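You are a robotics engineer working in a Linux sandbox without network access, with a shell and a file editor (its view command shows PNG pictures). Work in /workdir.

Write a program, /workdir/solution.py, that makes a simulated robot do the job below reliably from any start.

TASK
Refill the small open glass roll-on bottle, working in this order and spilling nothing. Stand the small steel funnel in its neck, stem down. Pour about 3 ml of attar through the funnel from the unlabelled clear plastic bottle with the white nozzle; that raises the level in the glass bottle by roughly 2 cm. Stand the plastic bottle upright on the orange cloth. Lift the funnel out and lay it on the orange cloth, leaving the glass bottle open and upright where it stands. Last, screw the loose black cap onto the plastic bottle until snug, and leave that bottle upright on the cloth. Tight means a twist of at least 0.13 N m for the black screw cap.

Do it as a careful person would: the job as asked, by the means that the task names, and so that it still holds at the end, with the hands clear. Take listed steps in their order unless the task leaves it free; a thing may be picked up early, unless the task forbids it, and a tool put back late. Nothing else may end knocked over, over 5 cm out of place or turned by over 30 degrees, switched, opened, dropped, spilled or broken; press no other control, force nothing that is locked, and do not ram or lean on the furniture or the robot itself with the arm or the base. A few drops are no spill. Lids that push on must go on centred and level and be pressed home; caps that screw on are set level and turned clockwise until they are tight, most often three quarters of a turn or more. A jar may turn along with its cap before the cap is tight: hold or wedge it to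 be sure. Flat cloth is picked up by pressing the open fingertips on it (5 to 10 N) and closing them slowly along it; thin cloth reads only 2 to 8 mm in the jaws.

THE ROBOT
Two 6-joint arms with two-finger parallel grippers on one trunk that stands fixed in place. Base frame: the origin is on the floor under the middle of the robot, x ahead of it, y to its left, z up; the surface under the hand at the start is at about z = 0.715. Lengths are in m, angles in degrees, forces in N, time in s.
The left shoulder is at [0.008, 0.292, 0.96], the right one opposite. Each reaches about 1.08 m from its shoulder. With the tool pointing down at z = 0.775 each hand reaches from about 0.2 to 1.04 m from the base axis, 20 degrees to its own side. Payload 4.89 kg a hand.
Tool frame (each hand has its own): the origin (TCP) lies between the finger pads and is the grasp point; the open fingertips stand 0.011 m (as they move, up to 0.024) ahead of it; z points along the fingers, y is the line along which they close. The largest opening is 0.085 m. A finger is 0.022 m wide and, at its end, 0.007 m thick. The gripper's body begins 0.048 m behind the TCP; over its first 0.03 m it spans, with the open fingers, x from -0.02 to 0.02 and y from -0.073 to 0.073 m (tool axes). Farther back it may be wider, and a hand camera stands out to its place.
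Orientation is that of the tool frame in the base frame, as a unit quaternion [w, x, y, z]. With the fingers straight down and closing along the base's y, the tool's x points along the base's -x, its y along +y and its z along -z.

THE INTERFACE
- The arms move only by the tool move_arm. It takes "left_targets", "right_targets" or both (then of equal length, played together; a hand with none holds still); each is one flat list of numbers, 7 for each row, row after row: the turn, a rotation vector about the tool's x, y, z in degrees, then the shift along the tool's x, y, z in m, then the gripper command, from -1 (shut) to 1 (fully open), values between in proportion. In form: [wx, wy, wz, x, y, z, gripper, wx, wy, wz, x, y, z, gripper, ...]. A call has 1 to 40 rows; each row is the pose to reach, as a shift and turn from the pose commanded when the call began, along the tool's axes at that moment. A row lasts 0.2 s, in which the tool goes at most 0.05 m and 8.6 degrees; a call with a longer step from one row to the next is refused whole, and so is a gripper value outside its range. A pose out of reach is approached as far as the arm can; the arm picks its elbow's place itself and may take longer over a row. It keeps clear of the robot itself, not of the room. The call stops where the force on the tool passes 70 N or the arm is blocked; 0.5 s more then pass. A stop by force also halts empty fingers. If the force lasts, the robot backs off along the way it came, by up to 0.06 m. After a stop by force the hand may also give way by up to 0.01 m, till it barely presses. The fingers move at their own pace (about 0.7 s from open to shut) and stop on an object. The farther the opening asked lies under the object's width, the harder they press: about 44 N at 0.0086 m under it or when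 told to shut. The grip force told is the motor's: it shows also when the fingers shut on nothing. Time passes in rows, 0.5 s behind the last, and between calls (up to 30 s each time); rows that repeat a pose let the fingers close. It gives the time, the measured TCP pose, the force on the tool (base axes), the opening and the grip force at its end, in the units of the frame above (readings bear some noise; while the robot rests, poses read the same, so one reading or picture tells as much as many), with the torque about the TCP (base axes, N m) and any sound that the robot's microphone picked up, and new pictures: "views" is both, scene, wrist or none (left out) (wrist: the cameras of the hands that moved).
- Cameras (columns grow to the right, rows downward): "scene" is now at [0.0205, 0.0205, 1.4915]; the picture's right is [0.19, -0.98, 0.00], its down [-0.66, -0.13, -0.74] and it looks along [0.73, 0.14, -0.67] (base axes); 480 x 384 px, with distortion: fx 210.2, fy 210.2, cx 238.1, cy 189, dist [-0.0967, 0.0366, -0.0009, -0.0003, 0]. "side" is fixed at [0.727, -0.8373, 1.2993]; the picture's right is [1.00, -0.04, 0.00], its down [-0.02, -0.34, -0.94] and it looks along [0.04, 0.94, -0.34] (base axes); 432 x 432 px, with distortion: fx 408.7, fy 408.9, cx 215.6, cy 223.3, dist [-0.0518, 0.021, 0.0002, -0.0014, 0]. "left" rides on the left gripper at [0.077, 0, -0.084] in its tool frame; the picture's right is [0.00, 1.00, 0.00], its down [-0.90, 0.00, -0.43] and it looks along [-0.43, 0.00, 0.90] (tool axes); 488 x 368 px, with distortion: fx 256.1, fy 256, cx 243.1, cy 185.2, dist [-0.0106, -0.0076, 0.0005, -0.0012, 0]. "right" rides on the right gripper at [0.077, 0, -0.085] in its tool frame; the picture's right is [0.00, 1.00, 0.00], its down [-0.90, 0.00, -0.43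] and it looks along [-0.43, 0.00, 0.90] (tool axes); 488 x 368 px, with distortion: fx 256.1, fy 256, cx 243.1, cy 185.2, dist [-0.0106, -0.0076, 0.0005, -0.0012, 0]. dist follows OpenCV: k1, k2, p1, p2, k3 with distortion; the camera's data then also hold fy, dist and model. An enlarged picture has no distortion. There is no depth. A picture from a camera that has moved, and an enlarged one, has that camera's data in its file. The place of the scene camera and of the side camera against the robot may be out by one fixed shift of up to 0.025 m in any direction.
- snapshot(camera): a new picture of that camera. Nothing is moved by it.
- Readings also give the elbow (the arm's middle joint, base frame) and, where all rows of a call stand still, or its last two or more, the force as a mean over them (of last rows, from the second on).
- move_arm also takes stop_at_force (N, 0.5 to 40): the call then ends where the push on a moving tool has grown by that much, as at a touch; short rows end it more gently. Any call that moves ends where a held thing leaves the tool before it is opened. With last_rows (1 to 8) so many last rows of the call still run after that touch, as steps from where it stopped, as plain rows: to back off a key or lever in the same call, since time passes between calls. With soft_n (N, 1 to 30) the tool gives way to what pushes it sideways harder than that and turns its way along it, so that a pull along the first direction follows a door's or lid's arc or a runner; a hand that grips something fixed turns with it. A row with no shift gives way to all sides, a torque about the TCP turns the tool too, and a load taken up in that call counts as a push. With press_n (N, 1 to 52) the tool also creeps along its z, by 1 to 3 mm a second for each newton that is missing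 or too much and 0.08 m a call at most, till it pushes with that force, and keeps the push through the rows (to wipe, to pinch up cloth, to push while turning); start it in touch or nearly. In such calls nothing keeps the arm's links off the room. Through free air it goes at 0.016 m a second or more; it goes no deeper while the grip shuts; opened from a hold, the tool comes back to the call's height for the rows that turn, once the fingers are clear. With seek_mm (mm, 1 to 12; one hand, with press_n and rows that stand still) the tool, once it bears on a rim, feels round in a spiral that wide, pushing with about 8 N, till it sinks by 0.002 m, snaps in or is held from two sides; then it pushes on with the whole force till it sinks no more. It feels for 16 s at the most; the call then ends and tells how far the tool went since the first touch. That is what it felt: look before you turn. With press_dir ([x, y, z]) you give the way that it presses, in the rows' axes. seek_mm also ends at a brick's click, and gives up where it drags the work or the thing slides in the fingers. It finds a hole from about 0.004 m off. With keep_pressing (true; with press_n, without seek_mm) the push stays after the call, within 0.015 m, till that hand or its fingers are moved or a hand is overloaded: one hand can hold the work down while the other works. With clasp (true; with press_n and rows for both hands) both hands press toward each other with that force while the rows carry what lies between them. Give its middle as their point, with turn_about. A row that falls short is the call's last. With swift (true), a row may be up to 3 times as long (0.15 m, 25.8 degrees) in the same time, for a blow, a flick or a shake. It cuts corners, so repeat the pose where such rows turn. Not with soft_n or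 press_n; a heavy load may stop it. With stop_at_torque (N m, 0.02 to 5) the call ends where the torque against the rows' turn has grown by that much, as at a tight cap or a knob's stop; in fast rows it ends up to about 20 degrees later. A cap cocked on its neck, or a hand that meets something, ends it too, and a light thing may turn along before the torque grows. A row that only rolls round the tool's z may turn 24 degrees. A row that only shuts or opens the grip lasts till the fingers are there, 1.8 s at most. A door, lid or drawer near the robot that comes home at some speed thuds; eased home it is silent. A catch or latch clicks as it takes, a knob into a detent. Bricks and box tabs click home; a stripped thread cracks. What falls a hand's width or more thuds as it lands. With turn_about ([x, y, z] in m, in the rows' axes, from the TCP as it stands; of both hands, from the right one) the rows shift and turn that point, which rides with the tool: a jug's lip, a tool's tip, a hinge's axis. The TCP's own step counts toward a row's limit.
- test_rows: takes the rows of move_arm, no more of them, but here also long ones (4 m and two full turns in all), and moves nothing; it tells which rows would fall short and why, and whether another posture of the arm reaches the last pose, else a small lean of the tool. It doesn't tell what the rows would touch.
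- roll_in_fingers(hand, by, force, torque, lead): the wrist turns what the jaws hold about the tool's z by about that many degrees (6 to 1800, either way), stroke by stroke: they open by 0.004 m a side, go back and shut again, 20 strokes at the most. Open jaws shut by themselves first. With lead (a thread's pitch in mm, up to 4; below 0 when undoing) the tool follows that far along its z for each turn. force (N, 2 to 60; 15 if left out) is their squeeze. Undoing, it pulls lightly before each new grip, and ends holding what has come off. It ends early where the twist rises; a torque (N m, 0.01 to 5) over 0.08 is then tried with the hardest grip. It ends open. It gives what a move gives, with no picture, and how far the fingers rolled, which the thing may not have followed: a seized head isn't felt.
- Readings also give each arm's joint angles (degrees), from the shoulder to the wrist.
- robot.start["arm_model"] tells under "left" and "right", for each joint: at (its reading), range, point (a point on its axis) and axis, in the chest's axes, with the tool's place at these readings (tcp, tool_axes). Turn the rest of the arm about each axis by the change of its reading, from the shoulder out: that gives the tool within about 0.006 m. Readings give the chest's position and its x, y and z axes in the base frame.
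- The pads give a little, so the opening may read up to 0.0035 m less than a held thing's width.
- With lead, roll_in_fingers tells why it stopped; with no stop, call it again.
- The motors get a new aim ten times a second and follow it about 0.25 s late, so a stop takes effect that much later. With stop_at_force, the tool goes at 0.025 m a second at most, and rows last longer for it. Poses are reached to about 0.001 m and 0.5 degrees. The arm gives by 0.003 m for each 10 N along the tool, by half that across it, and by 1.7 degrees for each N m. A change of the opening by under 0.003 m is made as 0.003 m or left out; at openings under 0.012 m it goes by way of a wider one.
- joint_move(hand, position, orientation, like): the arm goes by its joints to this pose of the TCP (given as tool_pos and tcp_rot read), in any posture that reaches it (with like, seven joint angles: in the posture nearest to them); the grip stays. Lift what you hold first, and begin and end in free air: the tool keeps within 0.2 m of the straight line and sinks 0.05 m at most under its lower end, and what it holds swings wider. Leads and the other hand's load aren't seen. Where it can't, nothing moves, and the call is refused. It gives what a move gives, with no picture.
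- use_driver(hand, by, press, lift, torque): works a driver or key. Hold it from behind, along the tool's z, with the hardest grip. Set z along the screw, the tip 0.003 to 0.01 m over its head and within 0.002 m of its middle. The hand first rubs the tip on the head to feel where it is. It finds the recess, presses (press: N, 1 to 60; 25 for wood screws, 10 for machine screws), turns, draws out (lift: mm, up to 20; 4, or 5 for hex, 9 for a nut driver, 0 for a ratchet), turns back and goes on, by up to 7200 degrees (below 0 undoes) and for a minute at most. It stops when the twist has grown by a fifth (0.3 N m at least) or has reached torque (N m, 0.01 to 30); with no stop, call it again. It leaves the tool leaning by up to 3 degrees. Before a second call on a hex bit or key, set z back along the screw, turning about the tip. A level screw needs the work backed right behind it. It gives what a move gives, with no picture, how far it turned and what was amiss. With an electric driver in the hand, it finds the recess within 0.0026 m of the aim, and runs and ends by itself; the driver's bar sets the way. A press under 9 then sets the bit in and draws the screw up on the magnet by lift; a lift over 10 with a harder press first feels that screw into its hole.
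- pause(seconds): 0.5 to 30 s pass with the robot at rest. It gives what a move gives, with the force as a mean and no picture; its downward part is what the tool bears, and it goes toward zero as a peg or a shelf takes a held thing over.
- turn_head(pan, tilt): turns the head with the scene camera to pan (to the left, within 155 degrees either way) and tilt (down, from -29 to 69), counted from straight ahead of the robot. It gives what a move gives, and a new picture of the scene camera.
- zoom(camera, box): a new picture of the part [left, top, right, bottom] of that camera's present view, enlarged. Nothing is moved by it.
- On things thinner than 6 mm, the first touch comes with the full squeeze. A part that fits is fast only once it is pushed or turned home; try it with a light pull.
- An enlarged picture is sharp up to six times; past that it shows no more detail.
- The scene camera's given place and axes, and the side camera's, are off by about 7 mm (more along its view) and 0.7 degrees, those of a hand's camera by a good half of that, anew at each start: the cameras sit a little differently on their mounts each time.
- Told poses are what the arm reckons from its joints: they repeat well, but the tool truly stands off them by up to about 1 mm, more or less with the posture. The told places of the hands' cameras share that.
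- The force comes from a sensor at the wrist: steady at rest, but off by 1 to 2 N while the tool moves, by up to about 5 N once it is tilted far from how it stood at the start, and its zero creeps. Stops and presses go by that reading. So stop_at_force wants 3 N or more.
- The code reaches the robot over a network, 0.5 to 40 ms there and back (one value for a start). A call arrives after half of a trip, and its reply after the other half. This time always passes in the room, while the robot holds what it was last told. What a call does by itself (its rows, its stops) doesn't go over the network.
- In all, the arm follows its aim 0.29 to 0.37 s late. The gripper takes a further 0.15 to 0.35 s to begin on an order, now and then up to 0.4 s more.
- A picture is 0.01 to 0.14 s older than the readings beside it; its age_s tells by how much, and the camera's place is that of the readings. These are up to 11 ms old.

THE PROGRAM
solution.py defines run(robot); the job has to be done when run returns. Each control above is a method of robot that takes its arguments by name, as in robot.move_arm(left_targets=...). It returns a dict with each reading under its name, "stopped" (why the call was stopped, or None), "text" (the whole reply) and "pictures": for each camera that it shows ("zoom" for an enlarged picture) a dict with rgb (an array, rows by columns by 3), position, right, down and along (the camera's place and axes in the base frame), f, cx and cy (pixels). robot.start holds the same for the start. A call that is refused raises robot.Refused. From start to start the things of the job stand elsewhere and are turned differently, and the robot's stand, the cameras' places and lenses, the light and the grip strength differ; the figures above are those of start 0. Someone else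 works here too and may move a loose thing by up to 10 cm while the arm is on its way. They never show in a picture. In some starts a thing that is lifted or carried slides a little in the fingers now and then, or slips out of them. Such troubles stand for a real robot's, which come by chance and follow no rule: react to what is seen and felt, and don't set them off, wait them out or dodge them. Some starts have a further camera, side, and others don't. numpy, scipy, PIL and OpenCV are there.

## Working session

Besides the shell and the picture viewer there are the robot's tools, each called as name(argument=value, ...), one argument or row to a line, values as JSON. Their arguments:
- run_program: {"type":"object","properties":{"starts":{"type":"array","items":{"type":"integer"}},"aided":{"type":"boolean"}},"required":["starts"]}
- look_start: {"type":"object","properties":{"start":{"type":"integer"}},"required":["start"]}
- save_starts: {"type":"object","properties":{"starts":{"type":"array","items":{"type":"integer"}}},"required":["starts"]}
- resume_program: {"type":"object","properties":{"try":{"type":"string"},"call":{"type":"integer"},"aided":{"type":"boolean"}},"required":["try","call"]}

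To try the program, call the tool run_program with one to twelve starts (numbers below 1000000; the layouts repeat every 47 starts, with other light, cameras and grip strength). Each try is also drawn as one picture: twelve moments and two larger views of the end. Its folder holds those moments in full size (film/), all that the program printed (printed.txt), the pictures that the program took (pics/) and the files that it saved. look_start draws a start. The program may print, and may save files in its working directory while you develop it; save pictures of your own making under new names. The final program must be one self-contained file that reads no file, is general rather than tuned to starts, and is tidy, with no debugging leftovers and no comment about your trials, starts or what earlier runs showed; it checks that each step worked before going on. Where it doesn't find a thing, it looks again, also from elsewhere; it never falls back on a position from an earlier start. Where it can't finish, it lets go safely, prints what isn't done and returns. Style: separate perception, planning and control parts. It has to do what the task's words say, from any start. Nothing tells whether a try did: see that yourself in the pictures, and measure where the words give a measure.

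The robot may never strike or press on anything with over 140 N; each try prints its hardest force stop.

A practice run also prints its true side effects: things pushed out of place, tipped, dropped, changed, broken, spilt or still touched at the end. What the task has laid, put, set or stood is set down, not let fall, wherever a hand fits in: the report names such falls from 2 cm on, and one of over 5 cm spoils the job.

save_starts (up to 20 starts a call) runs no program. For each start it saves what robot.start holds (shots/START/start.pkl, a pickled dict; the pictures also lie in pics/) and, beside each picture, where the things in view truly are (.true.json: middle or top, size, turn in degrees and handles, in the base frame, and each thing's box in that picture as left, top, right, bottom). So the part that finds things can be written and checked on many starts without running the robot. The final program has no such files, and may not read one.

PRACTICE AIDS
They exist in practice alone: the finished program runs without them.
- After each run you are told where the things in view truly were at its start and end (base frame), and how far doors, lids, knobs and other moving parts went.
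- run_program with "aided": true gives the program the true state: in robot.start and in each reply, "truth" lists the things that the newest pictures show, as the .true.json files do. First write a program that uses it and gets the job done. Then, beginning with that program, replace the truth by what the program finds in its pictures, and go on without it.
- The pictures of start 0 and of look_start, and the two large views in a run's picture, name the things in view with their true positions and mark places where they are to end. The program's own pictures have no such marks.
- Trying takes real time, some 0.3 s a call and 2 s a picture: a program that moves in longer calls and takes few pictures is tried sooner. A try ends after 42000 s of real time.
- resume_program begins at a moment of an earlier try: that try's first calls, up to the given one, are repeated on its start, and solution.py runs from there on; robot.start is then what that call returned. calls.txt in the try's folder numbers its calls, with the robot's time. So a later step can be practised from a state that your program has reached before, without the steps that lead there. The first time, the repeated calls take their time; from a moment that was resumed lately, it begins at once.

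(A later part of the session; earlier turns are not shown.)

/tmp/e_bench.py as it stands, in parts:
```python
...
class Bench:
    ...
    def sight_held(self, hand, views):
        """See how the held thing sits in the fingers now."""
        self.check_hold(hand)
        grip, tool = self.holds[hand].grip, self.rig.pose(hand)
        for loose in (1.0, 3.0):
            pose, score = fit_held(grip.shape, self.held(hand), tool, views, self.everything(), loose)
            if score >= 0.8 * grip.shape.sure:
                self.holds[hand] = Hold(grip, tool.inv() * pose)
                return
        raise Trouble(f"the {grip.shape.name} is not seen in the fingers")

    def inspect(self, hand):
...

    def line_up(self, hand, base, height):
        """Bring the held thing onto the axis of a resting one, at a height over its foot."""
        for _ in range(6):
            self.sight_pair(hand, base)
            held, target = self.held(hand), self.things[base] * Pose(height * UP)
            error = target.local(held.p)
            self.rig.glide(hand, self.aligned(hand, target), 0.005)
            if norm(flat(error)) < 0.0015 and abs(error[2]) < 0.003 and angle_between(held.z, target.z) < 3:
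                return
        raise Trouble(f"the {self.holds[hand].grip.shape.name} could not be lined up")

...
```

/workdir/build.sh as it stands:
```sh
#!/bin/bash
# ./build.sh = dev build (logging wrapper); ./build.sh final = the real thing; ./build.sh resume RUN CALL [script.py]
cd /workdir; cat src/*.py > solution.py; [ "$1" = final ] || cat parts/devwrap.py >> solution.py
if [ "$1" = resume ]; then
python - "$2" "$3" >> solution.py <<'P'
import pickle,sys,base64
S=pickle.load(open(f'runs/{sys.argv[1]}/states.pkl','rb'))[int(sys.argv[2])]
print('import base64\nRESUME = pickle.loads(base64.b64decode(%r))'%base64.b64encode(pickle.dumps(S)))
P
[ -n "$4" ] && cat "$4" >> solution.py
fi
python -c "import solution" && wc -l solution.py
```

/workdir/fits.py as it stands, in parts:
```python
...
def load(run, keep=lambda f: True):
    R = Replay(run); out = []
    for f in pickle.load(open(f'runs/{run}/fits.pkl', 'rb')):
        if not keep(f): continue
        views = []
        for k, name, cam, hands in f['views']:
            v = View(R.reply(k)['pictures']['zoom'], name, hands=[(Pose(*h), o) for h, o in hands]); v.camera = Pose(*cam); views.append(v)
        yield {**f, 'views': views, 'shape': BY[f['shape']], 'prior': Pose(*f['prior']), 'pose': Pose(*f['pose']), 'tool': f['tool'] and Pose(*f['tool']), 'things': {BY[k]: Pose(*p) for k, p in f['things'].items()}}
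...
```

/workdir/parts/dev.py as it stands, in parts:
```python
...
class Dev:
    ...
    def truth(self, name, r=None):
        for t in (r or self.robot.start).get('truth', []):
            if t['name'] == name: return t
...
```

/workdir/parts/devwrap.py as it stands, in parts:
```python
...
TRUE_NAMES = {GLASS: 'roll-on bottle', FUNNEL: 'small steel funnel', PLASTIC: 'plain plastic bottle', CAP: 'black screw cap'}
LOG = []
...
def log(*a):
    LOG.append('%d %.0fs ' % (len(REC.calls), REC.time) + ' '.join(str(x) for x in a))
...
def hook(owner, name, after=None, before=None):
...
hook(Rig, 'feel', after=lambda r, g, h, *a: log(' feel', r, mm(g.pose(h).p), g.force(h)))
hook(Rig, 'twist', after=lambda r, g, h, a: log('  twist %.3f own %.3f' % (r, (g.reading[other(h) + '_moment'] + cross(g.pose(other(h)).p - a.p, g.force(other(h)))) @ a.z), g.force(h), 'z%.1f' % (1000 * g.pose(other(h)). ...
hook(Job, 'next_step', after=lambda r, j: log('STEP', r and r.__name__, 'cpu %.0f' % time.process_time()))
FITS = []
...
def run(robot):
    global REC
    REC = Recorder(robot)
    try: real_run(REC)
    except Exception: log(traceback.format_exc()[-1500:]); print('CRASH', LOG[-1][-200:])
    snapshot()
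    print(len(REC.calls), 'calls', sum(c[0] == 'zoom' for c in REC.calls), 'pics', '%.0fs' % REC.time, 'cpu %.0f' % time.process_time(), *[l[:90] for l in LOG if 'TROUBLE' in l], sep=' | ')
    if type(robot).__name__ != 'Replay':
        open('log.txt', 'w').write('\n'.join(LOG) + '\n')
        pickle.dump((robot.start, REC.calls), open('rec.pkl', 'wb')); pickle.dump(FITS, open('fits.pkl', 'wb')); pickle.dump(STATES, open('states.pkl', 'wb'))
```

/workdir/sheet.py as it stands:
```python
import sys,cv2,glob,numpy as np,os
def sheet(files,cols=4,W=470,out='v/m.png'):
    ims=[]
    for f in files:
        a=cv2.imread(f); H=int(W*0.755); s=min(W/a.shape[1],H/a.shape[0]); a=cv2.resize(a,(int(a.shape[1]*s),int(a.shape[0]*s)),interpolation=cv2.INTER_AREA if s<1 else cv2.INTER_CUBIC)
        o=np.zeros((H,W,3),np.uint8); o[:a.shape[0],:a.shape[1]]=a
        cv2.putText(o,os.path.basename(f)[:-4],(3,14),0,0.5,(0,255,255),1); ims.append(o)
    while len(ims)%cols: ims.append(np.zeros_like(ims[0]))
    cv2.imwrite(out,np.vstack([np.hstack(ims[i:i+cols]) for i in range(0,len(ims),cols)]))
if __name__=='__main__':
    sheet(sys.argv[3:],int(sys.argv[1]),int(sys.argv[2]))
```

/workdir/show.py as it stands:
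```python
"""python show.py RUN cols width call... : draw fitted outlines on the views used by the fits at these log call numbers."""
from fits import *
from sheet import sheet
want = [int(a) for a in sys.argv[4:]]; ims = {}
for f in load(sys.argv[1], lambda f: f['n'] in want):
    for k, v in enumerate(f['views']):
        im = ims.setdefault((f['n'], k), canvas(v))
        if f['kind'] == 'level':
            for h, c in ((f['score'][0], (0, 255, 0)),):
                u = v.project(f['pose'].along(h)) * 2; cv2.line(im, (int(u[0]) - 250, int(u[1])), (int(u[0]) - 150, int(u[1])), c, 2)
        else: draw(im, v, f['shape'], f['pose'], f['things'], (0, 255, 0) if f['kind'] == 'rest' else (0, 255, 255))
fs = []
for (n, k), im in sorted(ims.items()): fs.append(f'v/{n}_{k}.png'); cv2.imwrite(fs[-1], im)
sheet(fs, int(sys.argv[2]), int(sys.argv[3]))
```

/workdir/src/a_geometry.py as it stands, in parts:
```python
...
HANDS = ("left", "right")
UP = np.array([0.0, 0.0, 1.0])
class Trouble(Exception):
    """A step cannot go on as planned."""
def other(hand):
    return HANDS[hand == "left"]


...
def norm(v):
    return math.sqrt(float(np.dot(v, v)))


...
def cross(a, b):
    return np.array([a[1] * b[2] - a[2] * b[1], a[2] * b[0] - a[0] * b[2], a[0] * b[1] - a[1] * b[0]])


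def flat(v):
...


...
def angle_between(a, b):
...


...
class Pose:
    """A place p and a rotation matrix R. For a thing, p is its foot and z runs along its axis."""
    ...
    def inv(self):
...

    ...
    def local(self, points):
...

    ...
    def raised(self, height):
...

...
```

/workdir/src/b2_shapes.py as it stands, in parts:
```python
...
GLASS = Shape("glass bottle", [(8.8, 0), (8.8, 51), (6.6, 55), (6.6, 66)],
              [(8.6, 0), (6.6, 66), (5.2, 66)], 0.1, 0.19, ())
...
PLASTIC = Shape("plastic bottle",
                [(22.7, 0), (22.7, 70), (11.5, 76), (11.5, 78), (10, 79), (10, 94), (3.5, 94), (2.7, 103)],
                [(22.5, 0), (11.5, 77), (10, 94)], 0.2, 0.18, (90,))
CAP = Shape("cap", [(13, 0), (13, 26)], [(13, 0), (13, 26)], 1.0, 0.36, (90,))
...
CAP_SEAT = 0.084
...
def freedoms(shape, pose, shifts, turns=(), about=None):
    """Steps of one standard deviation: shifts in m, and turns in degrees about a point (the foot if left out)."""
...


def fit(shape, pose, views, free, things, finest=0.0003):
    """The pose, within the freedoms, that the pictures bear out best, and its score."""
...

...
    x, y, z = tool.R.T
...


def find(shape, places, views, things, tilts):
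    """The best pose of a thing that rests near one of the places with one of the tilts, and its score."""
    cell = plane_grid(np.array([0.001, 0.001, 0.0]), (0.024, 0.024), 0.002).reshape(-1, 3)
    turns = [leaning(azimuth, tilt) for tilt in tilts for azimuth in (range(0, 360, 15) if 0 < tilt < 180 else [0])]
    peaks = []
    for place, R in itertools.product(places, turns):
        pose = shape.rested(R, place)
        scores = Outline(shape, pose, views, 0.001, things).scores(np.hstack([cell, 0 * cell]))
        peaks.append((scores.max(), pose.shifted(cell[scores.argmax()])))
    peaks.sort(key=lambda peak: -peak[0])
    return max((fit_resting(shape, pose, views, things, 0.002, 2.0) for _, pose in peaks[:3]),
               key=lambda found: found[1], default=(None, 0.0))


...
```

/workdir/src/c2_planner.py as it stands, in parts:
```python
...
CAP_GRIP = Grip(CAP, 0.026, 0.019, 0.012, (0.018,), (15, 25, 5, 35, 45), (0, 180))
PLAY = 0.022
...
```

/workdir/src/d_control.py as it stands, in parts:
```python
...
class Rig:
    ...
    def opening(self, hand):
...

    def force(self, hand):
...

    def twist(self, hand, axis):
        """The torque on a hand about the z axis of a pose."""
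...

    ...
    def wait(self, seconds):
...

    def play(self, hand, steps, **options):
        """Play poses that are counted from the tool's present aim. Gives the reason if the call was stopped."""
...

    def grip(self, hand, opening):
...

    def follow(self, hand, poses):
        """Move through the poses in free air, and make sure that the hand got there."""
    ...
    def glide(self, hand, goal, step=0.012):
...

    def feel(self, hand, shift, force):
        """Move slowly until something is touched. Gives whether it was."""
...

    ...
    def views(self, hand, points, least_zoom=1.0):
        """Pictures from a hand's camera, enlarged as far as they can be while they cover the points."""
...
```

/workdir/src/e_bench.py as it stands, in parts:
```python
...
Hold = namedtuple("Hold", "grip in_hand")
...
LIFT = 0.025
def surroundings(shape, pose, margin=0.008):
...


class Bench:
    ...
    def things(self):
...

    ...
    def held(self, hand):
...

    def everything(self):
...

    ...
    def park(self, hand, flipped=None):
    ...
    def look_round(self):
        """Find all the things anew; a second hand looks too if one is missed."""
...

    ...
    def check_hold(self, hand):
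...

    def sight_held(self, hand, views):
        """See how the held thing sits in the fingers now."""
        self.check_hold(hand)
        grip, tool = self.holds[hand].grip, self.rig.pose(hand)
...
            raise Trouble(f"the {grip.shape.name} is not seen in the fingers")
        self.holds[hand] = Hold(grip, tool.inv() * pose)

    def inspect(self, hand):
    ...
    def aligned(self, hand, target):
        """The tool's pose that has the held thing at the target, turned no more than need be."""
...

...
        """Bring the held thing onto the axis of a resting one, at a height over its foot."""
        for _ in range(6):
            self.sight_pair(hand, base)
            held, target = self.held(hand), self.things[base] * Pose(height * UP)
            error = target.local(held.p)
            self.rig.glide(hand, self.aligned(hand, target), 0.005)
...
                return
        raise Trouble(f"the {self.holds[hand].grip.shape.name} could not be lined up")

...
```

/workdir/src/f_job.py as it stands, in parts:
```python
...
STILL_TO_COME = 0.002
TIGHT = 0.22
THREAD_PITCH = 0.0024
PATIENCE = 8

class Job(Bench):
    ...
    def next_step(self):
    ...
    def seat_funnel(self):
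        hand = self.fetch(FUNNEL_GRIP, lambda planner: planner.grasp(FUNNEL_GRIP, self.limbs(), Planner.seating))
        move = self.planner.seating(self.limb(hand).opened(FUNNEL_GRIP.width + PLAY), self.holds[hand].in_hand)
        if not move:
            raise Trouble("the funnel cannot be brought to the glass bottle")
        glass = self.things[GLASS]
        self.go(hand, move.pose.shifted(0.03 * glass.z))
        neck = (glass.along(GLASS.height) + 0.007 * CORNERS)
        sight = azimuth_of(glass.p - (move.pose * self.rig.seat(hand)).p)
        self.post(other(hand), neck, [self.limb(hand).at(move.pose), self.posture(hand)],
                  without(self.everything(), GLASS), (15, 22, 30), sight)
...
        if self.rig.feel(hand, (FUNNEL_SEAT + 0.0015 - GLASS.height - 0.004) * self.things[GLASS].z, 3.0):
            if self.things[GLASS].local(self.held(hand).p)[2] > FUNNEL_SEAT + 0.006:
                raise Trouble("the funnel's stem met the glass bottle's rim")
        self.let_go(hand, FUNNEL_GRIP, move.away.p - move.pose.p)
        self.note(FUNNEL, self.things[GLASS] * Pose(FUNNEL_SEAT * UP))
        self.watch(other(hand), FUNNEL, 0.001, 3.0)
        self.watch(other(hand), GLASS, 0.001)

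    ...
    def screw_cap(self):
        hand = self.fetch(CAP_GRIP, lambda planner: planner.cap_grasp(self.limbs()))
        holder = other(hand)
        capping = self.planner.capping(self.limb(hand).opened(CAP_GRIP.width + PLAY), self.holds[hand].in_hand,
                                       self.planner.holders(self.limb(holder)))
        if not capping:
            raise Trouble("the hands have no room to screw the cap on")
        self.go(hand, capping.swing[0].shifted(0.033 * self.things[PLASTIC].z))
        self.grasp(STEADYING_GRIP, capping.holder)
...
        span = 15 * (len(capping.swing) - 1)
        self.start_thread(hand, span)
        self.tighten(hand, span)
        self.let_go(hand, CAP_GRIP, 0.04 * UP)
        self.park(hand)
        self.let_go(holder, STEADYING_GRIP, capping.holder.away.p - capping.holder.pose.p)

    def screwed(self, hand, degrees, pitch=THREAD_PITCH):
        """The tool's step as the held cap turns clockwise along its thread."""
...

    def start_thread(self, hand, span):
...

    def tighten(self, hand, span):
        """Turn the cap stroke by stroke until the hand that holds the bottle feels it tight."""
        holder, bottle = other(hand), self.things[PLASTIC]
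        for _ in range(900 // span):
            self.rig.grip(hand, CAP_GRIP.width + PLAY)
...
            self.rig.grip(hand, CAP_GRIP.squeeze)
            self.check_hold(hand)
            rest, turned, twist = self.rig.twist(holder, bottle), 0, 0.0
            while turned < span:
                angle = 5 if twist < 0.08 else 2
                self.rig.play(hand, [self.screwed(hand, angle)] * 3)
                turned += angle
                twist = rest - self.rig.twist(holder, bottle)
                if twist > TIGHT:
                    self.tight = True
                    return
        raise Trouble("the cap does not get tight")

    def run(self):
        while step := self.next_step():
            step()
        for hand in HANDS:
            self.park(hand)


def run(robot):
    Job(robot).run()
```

```bash
cd /workdir
python - <<'E'
p='src/f_job.py'; s=open(p).read()
s=s.replace('''        self.line_up(hand, PLASTIC, PLASTIC.height + 0.005)
        self.rig.glide(hand, self.aligned(hand, self.things[PLASTIC] * Pose(0.097 * UP)), 0.004)
        self.line_up(hand, PLASTIC, 0.097)
''','''        self.line_up(hand, PLASTIC, PLASTIC.height + 0.005, 0.003)
''').replace("self.line_up(hand, GLASS, GLASS.height + 0.004)","self.line_up(hand, GLASS, GLASS.height + 0.004, 0.0013)")
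a=s.index('        """Press the cap onto the neck'); b=s.index("    def tighten")
s=s[:a]+'''        """Feel the cap onto the neck, and give it a first turn under a light push."""
        bottle, down = self.things[PLASTIC], (-self.holds[hand].in_hand.z).tolist()
        self.rig.feel(hand, -0.028 * bottle.z, 4.0)
        self.rig.play(hand, [Pose(np.zeros(3))] * 3, press_n=10, press_dir=down, seek_mm=5)
        if bottle.local(self.held(hand).p)[2] > CAP_SEAT + 0.0055:
            raise Trouble("the cap did not go onto the neck")
        steps = [self.screwed(hand, angle, 0.0) for angle in range(5, span + 1, 5)]
        self.rig.play(hand, steps + steps[-1:], press_n=6, press_dir=down)

'''+s[b:]
s=s.replace('''            tool = self.rig.pose(hand)
            self.rig.follow(hand, [tool * self.screwed(hand, -angle, 0.0) for angle in np.arange(5, span + 1, 5)])''','''            tool = self.rig.aims[hand]
            self.rig.follow(hand, [tool * self.screwed(hand, -angle, 0.0) for angle in range(5, span + 1, 5)])''')
open(p,'w').write(s)
p='src/e_bench.py'; s=open(p).read()
s=s.replace("def line_up(self, hand, base, height):","def line_up(self, hand, base, height, tolerance):").replace("if norm(flat(error)) < 0.0015 and abs(error[2]) < 0.003 and angle_between(held.z, target.z) < 3:","if norm(flat(error)) < tolerance and abs(error[2]) < 0.004 and angle_between(held.z, target.z) < 3:")
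s=s.replace('''        for loose in (1.0, 3.0):
            pose, score = fit_held(grip.shape, self.held(hand), tool, views, self.everything(), loose)
            if score >= 0.8 * grip.shape.sure:
                self.holds[hand] = Hold(grip, tool.inv() * pose)
                return
        raise Trouble(f"the {grip.shape.name} is not seen in the fingers")
''','''        pose, score = fit_held(grip.shape, self.held(hand), tool, views, self.everything())
        if score < 0.8 * grip.shape.sure:
            raise Trouble(f"the {grip.shape.name} is not seen in the fingers")
        self.holds[hand] = Hold(grip, tool.inv() * pose)
''')
open(p,'w').write(s)
p='src/b2_shapes.py'; s=open(p).read()
a=s.index("def fit_held"); b=s.index("def find(")
s=s[:a]+'''def fit_held(shape, pose, tool, views, things):
    """Fit a thing in the fingers. It is taken to have slid or swung between the pads only if that shows clearly."""
    x, y, z = tool.R.T
    fits = [fit(shape, pose, views, freedoms(shape, pose, [slide * x, 0.001 * y, slide * z],
                                             [pivot * y, 0.3 * pivot * cross(y, pose.z)], tool.p), things)
            for slide, pivot in ((0.002, 0.5), (0.003, 4.0), (0.007, 10.0))]
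    return max(zip(fits, (0.0, 0.03, 0.04)), key=lambda entry: entry[0][1] - entry[1])[0]


'''+s[b:]
open(p,'w').write(s)
E
cat > x1.py <<'E'
def experiment(job):
    hand, holder = 'right', 'left'
    job.start_thread(hand, 60); job.tighten(hand, 60)
    job.rig.views(holder, surroundings(CAP, job.held(hand), 0.015)); print(*[REC.truth[TRUE_NAMES[s]][1] for s in (CAP, PLASTIC)])
E
./build.sh resume 018_start7 246 x1.py
```

```text
1712 solution.py
```

resume_program(
  try="018_start7",
  call=246,
  aided=true,
)

```text
start 7: the program ran to its end; ended at 523 s after 105 calls; force stops 0; side effects: musk bottle is still touched; musk bottle/cap is still touched; picture: runs/020_start7/film.png
truly, at the start (base frame, m): small steel funnel middle [0.927, -0.054, 0.865], turned -47.0 degrees; roll-on bottle middle [0.805, 0.044, 0.878], turned -84.0 degrees; cloth-covered stand middle [0.871, 0.013, 0.78], turned -90.0 degrees; plain plastic bottle middle [0.911, 0.144, 0.891], turned -1.0 degrees; orange cloth top [0.875, 0.005, 0.845], turned -90.0 degrees
truly, at the end (base frame, m): small steel funnel middle [0.93, -0.06, 0.857], turned 162.0 degrees; roll-on bottle middle [0.805, 0.044, 0.878], turned -84.0 degrees; cloth-covered stand middle [0.871, 0.013, 0.78], turned -90.0 degrees; plain plastic bottle middle [0.801, -0.091, 0.891], turned -16.0 degrees; orange cloth top [0.875, 0.005, 0.845], turned -90.0 degrees; black screw cap middle [0.801, -0.091, 0.939], turned -48.0 degrees; white nozzle middle [0.801, -0.091, 0.937], turned -16.0 degrees; roller plug middle [0.895, -0.001, 0.851], turned 136.0 degrees; tester card middle [0.57, -0.14, 0.715], turned -86.0 degrees; atomiser button middle [0.79, -0.39, 0.813], slid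 to -0.0 (shut 0.0, open 0.006); tester card middle [0.58, -0.24, 0.715], turned -95.0 degrees; syringe plunger middle [0.634, 0.154, 0.724], slid to -0.0 (shut 0.0, open 0.058); rose water atomiser middle [0.79, -0.39, 0.758], turned -90.0 degrees; steel tumbler middle [0.94, -0.39, 0.75], turned -90.0 degrees; glass stirring rod middle [0.94, -0.405, 0.775], turned -90.0 degrees; felt pen middle [0.564, 0.161, 0.719], turned 8.0 degrees
truly, parts that move: atomiser button slides from 0 (shut) to 6 (open) mm: -0 at the start, -0 to -0 on the way, -0 at the end; syringe plunger slides from 0 (shut) to 58 (open) mm: -0 at the start, -0 to -0 on the way, -0 at the end
{'name': 'black screw cap', 'centre': [0.801, -0.091, 0.939], 'size': [0.026, 0.026, 0.026], 'yaw': -48.0, 'tilt': 0, 'foot_top_z': [0.926, 0.952]} {'name': 'plain plastic bottle', 'centre': [0.801, -0.091, 0.891], 'size': [0.046, 0.046, 0.092], 'yaw': -16.0, 'tilt': 0, 'foot_top_z': [0.845, 0.937]}
105 | calls | 1 | pics | 523s | cpu 1
```

```bash
cd /workdir && cat runs/020_start7/log.txt | cut -c1-110 | awk 'NR<32 || NR%6==0'; tail -8 runs/020_start7/log.txt
```

```text
1 362s stopped stopped in row 11 (right hand): the force on the tool changed by as mu
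1 362s  feel True (801.9,-90.6,968.1) [-0.4  0.1  0.9]
2 367s stopped stopped in row 3 (right hand): it sank and bears again, or is held fro
6 378s   twist -0.119 own -0.019 [ 1.3  0.5 -1.9] z955.0
7 379s   twist -0.122 own -0.000 [ 0.9  0.1 -2. ] z955.0
8 380s   twist -0.143 own -0.010 [ 1.1  0.1 -1.8] z954.9
9 382s   twist -0.140 own -0.001 [ 0.7  0.1 -2. ] z954.9
10 383s   twist -0.062 own 0.009 [ 1.4 -0.1 -1.8] z954.9
11 384s   twist -0.109 own 0.001 [ 0.7  0.  -1.9] z954.8
12 385s   twist -0.103 own -0.008 [ 0.7  0.3 -1.7] z954.8
13 386s   twist -0.083 own 0.003 [ 0.4  0.3 -1.5] z954.8
14 388s   twist -0.092 own -0.018 [ 0.3  0.4 -1.6] z954.7
15 389s   twist -0.069 own -0.025 [ 1.5  0.3 -1.7] z954.7
16 390s   twist -0.088 own -0.026 [ 1.   0.6 -1.7] z954.6
17 392s   twist -0.137 own 0.004 [ 2.1  0.7 -1.7] z954.6
18 393s   twist -0.145 own -0.006 [ 1.7  0.6 -1.1] z954.6
21 400s   twist -0.085 own -0.012 [ 0.8  0.4 -1.8] z955.2
22 402s   twist -0.109 own -0.010 [ 0.5  0.  -1.4] z955.1
23 403s   twist -0.141 own 0.011 [ 1.5  0.5 -1.3] z955.1
24 404s   twist -0.099 own -0.010 [ 0.4  0.1 -1.6] z955.0
25 405s   twist -0.104 own -0.011 [ 0.1 -0.2 -1.6] z955.0
26 407s   twist -0.157 own 0.010 [ 1.6  0.2 -1.9] z955.0
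27 408s   twist -0.196 own -0.018 [ 0.8  0.5 -1.8] z954.9
28 409s   twist -0.177 own 0.012 [ 1.   0.4 -1.7] z954.9
29 410s   twist -0.188 own 0.000 [ 0.9  0.6 -1.7] z954.9
30 412s   twist -0.152 own -0.016 [ 1.2  0.7 -1.6] z954.7
31 413s   twist -0.169 own 0.001 [ 1.1  0.5 -1.6] z954.7
32 414s   twist -0.146 own -0.018 [ 0.8  0.4 -1.4] z954.6
33 415s   twist -0.193 own -0.026 [ 1.   0.9 -1.3] z954.6
34 417s   twist -0.198 own -0.024 [ 1.5  1.  -1.2] z954.6
35 418s   twist -0.142 own -0.006 [ 1.   0.8 -1.2] z954.6
42 430s   twist -0.165 own -0.003 [ 0.5 -0.1 -2.1] z955.5
48 438s   twist -0.095 own -0.002 [ 0.2  0.  -2.1] z955.4
56 451s   twist -0.093 own -0.010 [ 0.5  0.4 -1.6] z955.4
62 459s   twist -0.151 own -0.013 [-0.3 -0.4 -0.9] z955.2
68 466s   twist -0.040 own -0.018 [-0.8 -0.1 -1.4] z954.8
76 480s   twist -0.158 own -0.022 [ 0.   0.3 -1.9] z954.8
82 488s   twist -0.125 own -0.020 [-0.8  1.1  0.6] z954.8
90 501s   twist -0.030 own -0.000 [-0.4 -0.3 -1.7] z955.2
96 508s   twist 0.029 own -0.011 [-1.2  0.1 -1. ] z954.8
104 523s   twist -0.306 own 0.107 [ 0.7  0.5 -1.6] z955.1
95 507s   twist -0.071 own -0.021 [-1.1  0.1 -1.2] z954.8
96 508s   twist 0.029 own -0.011 [-1.2  0.1 -1. ] z954.8
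97 510s   twist -0.031 own -0.013 [-1.8  0.4 -0.6] z954.7
98 511s   twist -0.010 own -0.021 [-1.8  0.3 -0.7] z954.5
101 519s   twist -0.031 own -0.020 [ 0.8  0.  -1.4] z955.2
102 520s   twist -0.102 own 0.044 [ 0.2 -0.4 -1.6] z955.1
103 521s   twist -0.194 own 0.065 [ 0.2 -0.2 -1.7] z955.1
104 523s   twist -0.306 own 0.107 [ 0.7  0.5 -1.6] z955.1
```

```bash
cd /workdir && cat > t10.py <<'E'
from fits import *
start,calls=pickle.load(open(f'runs/{sys.argv[1]}/rec.pkl','rb'))
def po(r,h):
    w,*x=r[h+'_tcp_rot']; return Pose(r[h+'_tool_pos'],Rotation.from_quat([*x,w]).as_matrix())
rows=[r for n,kw,r in calls[5:98] if n=='move_arm' and r['right_opening']<0.03]
for h in HANDS:
    F=np.array([np.array(r[h+'_wrist_force'])@po(r,h).R for r in rows]); M=np.array([np.array(r[h+'_moment'])@po(r,h).R for r in rows])
    print(h,'F mean',F.mean(0).round(2),'sd',F.std(0).round(2),'diff sd',(np.diff(F,axis=0).std(0)/1.41).round(2),'M mean',M.mean(0).round(3),'sd',M.std(0).round(3),'diff sd',(np.diff(M,axis=0).std(0)/1.41).round(3))
    for i,j in ((0,1),(1,0)):
        c=np.polyfit(F[:,j],M[:,i],1); print('  M%d on F%d'%(i,j),c.round(3),'resid',(M[:,i]-np.polyval(c,F[:,j])).std().round(3))
for n,kw,r in calls[96:104]:
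    print(r['right_opening'],r['right_wrist_force'],r['right_moment'],r['left_wrist_force'],r['left_moment'])
print(calls[102][2]['text'])
E
python t10.py 020_start7
cat > x1.py <<'E'
def experiment(job):
    rig = job.rig; hand, holder = 'right', 'left'; b = job.things[PLASTIC]
    def show(tag): print(tag, 'own %.3f' % rig.twist(hand, b), 'holder %.3f' % rig.twist(holder, b), rig.force(hand), rig.force(holder), rig.reading['right_moment'], rig.reading['left_moment'], rig.reading['text'].split('\n')[-1][:60])
    for k in range(3): rig.wait(1); show('wait')
    rig.wait(6); show('wait6')
    for k in range(9):
        rig.play(hand, [job.screwed(hand, 2 if k < 6 else 5)] * 3); show(k)
    rig.wait(2); show('wait')
    rig.grip(hand, 0.048); show('open')
    for k in range(2): rig.wait(2); show('wait')
    rig.views(holder, surroundings(CAP, job.held(hand), 0.015)); print(*[REC.truth[TRUE_NAMES[s]][1]['yaw'] for s in (CAP, PLASTIC)])
E
./build.sh resume 020_start7 105 x1.py; tail -2 runs/020_start7/calls.txt
```

```text
left F mean [-1.54 -0.29  0.16] sd [0.48 0.72 0.7 ] diff sd [0.25 0.35 0.35] M mean [-0.108  0.301 -0.004] sd [0.05  0.063 0.031] diff sd [0.028 0.035 0.019]
  M0 on F1 [ 0.035 -0.098] resid 0.043
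  M1 on F0 [-0.097  0.153] resid 0.043
right F mean [-0.72 -0.53 -0.23] sd [0.48 0.82 0.56] diff sd [0.39 0.47 0.47] M mean [ 0.124  0.116 -0.019] sd [0.112 0.045 0.022] diff sd [0.064 0.04  0.015]
  M0 on F1 [0.018 0.134] resid 0.111
  M1 on F0 [-0.034  0.091] resid 0.042
0.0252 [1.8, 0.6, 0.3] [-0.21, -0.28, -0.01] [-1.8, 0.4, -0.6] [-0.1, -0.15, -0.04]
0.0252 [1.8, -0.1, 0.1] [-0.13, -0.34, -0.02] [-1.8, 0.3, -0.7] [-0.1, -0.13, -0.02]
0.0482 [-0.6, 0.7, 0.2] [-0.12, -0.11, -0.04] [1.4, 0.4, -1.5] [-0.14, -0.28, -0.05]
0.0482 [-0.5, 0.8, 0.7] [-0.12, -0.12, -0.02] [0.9, 0.2, -1.5] [-0.15, -0.25, -0.05]
0.0259 [0.0, 0.4, 0.2] [-0.07, -0.06, -0.02] [0.8, 0.0, -1.4] [-0.15, -0.25, -0.03]
0.0259 [0.9, 1.1, -0.1] [-0.04, -0.06, 0.05] [0.2, -0.4, -1.6] [-0.13, -0.29, -0.11]
0.0259 [0.7, 1.2, 0.0] [-0.1, -0.1, 0.07] [0.2, -0.2, -1.7] [-0.14, -0.29, -0.2]
0.0259 [0.3, 1.3, 0.3] [-0.11, -0.12, 0.11] [0.7, 0.5, -1.6] [-0.13, -0.25, -0.3]
time: 521.3
left_tool_pos: [0.791, -0.0852, 0.9031]
left_tcp_rot: [0.182, 0.7, -0.187, 0.665]
left_wrist_force: [0.2, -0.2, -1.7]
left_mean force: [0.13, -0.41, -1.64]
left_moment: [-0.14, -0.29, -0.2]
left_opening: 0.0432
left_grip_force: 20.5
left_joint angles: [24.3, 48.6, 0.0, 76.7, 32.4, -84.1, 0.0]
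left_elbow: [0.3469, 0.282, 1.241]
right_tool_pos: [0.7991, -0.0884, 0.9551]
right_tcp_rot: [-0.052, 0.879, -0.461, -0.105]
right_wrist_force: [0.7, 1.2, 0.0]
right_mean force: [0.79, 1.53, 0.04]
right_moment: [-0.1, -0.1, 0.07]
right_opening: 0.0259
right_grip_force: 21.1
right_joint angles: [11.0, 49.4, 0.0, 45.9, 89.6, 77.8, -114.2]
right_elbow: [0.375, -0.352, 1.2371]
right joints allow a turn about the tool's z of: [290.0, -60.0]
chest position: [0.0001, -0.0001, 0.96]
chest axes: [[1.0, 0.0, 0.0], [0.0, 1.0, 0.0], [0.0, 0.0, 1.0]]
head pan, tilt: [-5.9, 45.6]
1719 solution.py
350 522.6 s move_arm
351 522.6 s zoom
```

resume_program(
  try="020_start7",
  call=351,
  aided=true,
)

```text
start 7: the program ran to its end; ended at 554 s after 18 calls; force stops 0; side effects: musk bottle is still touched; picture: runs/021_start7/film.png
truly, at the start (base frame, m): small steel funnel middle [0.927, -0.054, 0.865], turned -47.0 degrees; roll-on bottle middle [0.805, 0.044, 0.878], turned -84.0 degrees; cloth-covered stand middle [0.871, 0.013, 0.78], turned -90.0 degrees; plain plastic bottle middle [0.911, 0.144, 0.891], turned -1.0 degrees; orange cloth top [0.875, 0.005, 0.845], turned -90.0 degrees
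truly, at the end (base frame, m): small steel funnel middle [0.93, -0.06, 0.857], turned 162.0 degrees; roll-on bottle middle [0.805, 0.044, 0.878], turned -84.0 degrees; cloth-covered stand middle [0.871, 0.013, 0.78], turned -90.0 degrees; plain plastic bottle middle [0.801, -0.091, 0.891], turned -16.0 degrees; orange cloth top [0.875, 0.005, 0.845], turned -90.0 degrees; black screw cap middle [0.801, -0.091, 0.939], turned -67.0 degrees; white nozzle middle [0.801, -0.091, 0.937], turned -16.0 degrees; roller plug middle [0.895, -0.001, 0.851], turned 136.0 degrees; tester card middle [0.57, -0.14, 0.715], turned -86.0 degrees; atomiser button middle [0.79, -0.39, 0.813], slid to -0.0 (shut 0.0, open 0.006); tester card middle [0.58, -0.24, 0.715], turned -95.0 degrees; syringe plunger middle [0.634, 0.154, 0.724], slid to -0.0 (shut 0.0, open 0.058); rose water atomiser middle [0.79, -0.39, 0.758], turned -90.0 degrees; steel tumbler middle [0.94, -0.39, 0.75], turned -90.0 degrees; glass stirring rod middle [0.94, -0.405, 0.775], turned -90.0 degrees; felt pen middle [0.564, 0.161, 0.719], turned 8.0 degrees
truly, parts that move: atomiser button slides from 0 (shut) to 6 (open) mm: -0 at the start, -0 to -0 on the way, -0 at the end; syringe plunger slides from 0 (shut) to 58 (open) mm: -0 at the start, -0 to -0 on the way, -0 at the end
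wait own 0.098 holder -0.254 [0.1 1.3 0.1] [ 0.6  0.4 -1.3] [-0.13, -0.13, 0.1] [-0.13, -0.24, -0.25] head pan, tilt: [-5.9, 45.6]
wait own 0.099 holder -0.253 [ 0.   1.3 -0.3] [ 0.6  0.4 -1.6] [-0.12, -0.14, 0.1] [-0.16, -0.27, -0.25] head pan, tilt: [-5.9, 45.6]
wait own 0.090 holder -0.275 [0.  1.  0.1] [ 0.9  0.4 -1.4] [-0.1, -0.16, 0.09] [-0.14, -0.25, -0.27] head pan, tilt: [-5.9, 45.6]
wait6 own 0.088 holder -0.276 [0.1 1.4 0.1] [ 0.8  0.5 -1.4] [-0.14, -0.15, 0.09] [-0.15, -0.26, -0.27] head pan, tilt: [-5.9, 45.6]
0 own 0.109 holder -0.265 [ 0.2  1.  -0.1] [ 0.8  0.4 -1.5] [-0.09, -0.12, 0.11] [-0.14, -0.27, -0.26] head pan, tilt: [-5.9, 45.6]
1 own 0.118 holder -0.281 [ 0.3  1.1 -0.2] [ 0.4  0.3 -1.7] [-0.09, -0.12, 0.12] [-0.14, -0.29, -0.28] head pan, tilt: [-5.9, 45.6]
2 own 0.147 holder -0.313 [0.8 0.6 0.2] [ 0.4  0.6 -1.9] [-0.09, -0.09, 0.15] [-0.17, -0.34, -0.31] head pan, tilt: [-5.9, 45.6]
3 own 0.158 holder -0.321 [0.8 0.8 0. ] [ 0.   0.5 -1.5] [-0.08, -0.16, 0.16] [-0.16, -0.29, -0.32] head pan, tilt: [-5.9, 45.6]
4 own 0.205 holder -0.340 [ 1.3  1.2 -0.2] [ 0.2  0.3 -1.5] [-0.14, -0.16, 0.21] [-0.16, -0.24, -0.34] head pan, tilt: [-5.9, 45.6]
5 own 0.189 holder -0.373 [0.4 0.8 0.2] [-0.1  0.7 -1.5] [-0.1, -0.16, 0.19] [-0.14, -0.28, -0.37] head pan, tilt: [-5.9, 45.6]
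6 own 0.195 holder -0.273 [2.  0.7 0.4] [-1.6 -0.3 -0.7] [-0.08, -0.25, 0.2] [-0.12, -0.27, -0.29] head pan, tilt: [-5.9, 45.6]
7 own 0.355 holder -0.415 [ 1.4  1.3 -0.1] [-1.4 -1.  -1.5] [-0.02, -0.19, 0.36] [-0.16, -0.33, -0.44] head pan, tilt: [-5.9, 45.6]
8 own 0.293 holder -0.348 [2.5 1.  1. ] [-2.2 -0.3 -1.2] [-0.08, -0.23, 0.3] [-0.19, -0.35, -0.37] head pan, tilt: [-5.9, 45.6]
wait own 0.291 holder -0.359 [2.8 0.7 0.9] [-1.9 -0.3 -1.2] [-0.05, -0.18, 0.3] [-0.19, -0.34, -0.38] head pan, tilt: [-5.9, 45.6]
open own -0.029 holder -0.089 [-0.3  0.7  0.4] [ 0.8  0.9 -2.1] [-0.11, -0.08, -0.03] [-0.19, -0.36, -0.08] head pan, tilt: [-5.9, 45.6]
wait own -0.045 holder -0.086 [-0.9  0.4  0.1] [ 0.8  0.7 -2. ] [-0.05, -0.15, -0.05] [-0.2, -0.36, -0.08] head pan, tilt: [-5.9, 45.6]
wait own -0.028 holder -0.098 [-0.5  0.5  0.4] [ 0.8  0.8 -1.9] [-0.09, -0.1, -0.03] [-0.19, -0.33, -0.09] head pan, tilt: [-5.9, 45.6]
-67.0 -16.0
18 | calls | 1 | pics | 554s | cpu 1
```

```bash
cd /workdir
python show.py 018_start7 4 400 98 115 117 119 121 125 137 148
```

```text
(no output)
```

View /workdir/v/m.png

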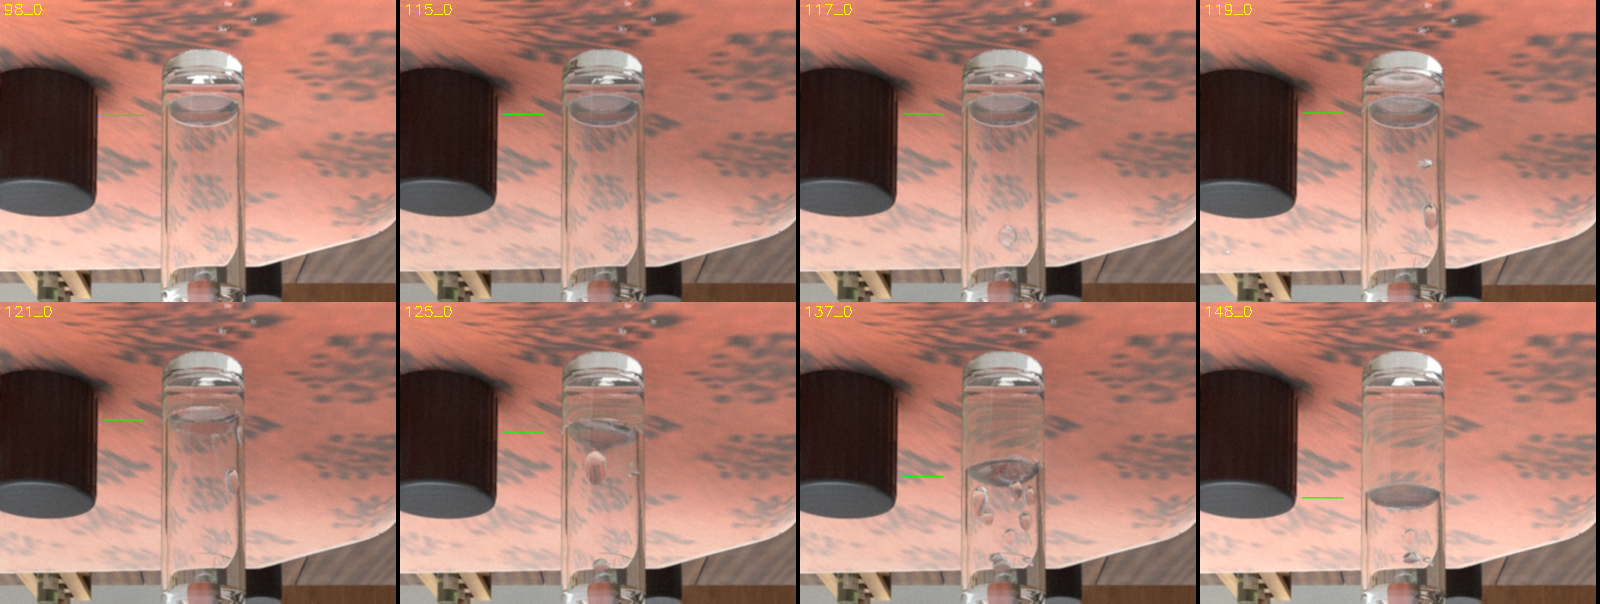

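```bash
cd /workdir && python - <<'E'
p='src/f_job.py'; s=open(p).read()
a=s.index("    def tighten"); b=s.index("def run(robot)")
s=s[:a]+'''    def tighten(self, hand, span):
        """Turn the cap stroke by stroke until both wrists feel it tight."""
        bottle, firm = self.things[PLASTIC], 0

        def felt():
            return 0.8 * self.rig.twist(hand, bottle) - 0.2 * self.rig.twist(other(hand), bottle)

        for _ in range(900 // span):
            self.rig.grip(hand, CAP_GRIP.width + PLAY)
            tool = self.rig.aims[hand]
            self.rig.follow(hand, [tool * self.screwed(hand, -angle, 0.0) for angle in range(5, span + 1, 5)])
            rest, turned, twist = felt(), 0, 0.0
            self.rig.grip(hand, CAP_GRIP.squeeze)
            self.check_hold(hand)
            while turned < span:
                angle = min(6 if twist < 0.08 else 3, span - turned)
                self.rig.play(hand, [self.screwed(hand, angle)] * 3)
                turned, twist = turned + angle, felt() - rest
                firm += (twist > FIRM) + 4 * (twist > TIGHT)
                if firm >= 10:
                    self.tight = True
                    return
        raise Trouble("the cap does not get tight")

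    def recover(self):
        """Free the hands that hold nothing, and find the things anew."""
        for hand in HANDS:
            if hand in self.holds and abs(self.rig.opening(hand) - self.holds[hand].grip.width) > 0.004:
                del self.holds[hand]
            if hand in self.holds:
                self.rig.glide(hand, self.rig.pose(hand).raised(LIFT), 0.005)
            elif self.rig.asked[hand] < self.rig.opening(hand) - 0.003:
                self.rig.grip(hand, self.rig.opening(hand) + PLAY)
        self.look_round()

    def run(self):
        for attempt in range(PATIENCE):
            try:
                if attempt:
                    self.recover()
                while step := self.next_step():
                    step()
                for hand in HANDS:
                    self.park(hand)
                return
            except Trouble as trouble:
                print(f"Trouble: {trouble}.")


'''+s[b:]
s=s.replace("TIGHT = 0.22\n","FIRM, TIGHT = 0.18, 0.24\n").replace("PATIENCE = 8","PATIENCE = 4")
open(p,'w').write(s)
p='parts/devwrap.py'; s=open(p).read()
a=s.index("hook(Rig, 'twist'"); b=s.index("hook(Job, 'next_step'")
s=s[:a]+'''TW = []
hook(Rig, 'twist', after=lambda r, g, h, a: TW.append(r))
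def twists(*a):
    if TW: log('  twist own', ' '.join('%d' % (100 * (t - TW[0])) for t in TW[2::2]), '| holder', ' '.join('%d' % (100 * (TW[1] - t)) for t in TW[3::2])); TW.clear()
hook(Rig, 'grip', before=twists_before if False else lambda g, h, o: twists() if o > 0.03 else None)
MOVES = {}
def moved_things(_, rec, r):
    for t in r.get('truth', []):
        if t['name'] in TRUE_NAMES.values() and REC is rec and rec.truth.get(t['name'], (0, 0))[1] is t:
            old = MOVES.get(t['name']); MOVES[t['name']] = t; j = JOB[0]
            if old and j and norm(np.array(old['centre']) - t['centre']) > 0.004 and not any(TRUE_NAMES[h.grip.shape] == t['name'] for h in j.holds.values()): log('TRUTH', t['name'], old['centre'], '->', t['centre'], t['tilt'])
REC = None
hook(Recorder, 'eat', after=moved_things)
'''.replace("twists_before if False else ","")+s[b:]
s=s.replace("*[l[:90] for l in LOG if 'TROUBLE' in l], ","")
open(p,'w').write(s)
E
./build.sh; git add -A >/dev/null; git commit -qm "control, bench, job"
```

```text
1740 solution.py
bash: git: command not found
bash: git: command not found
```

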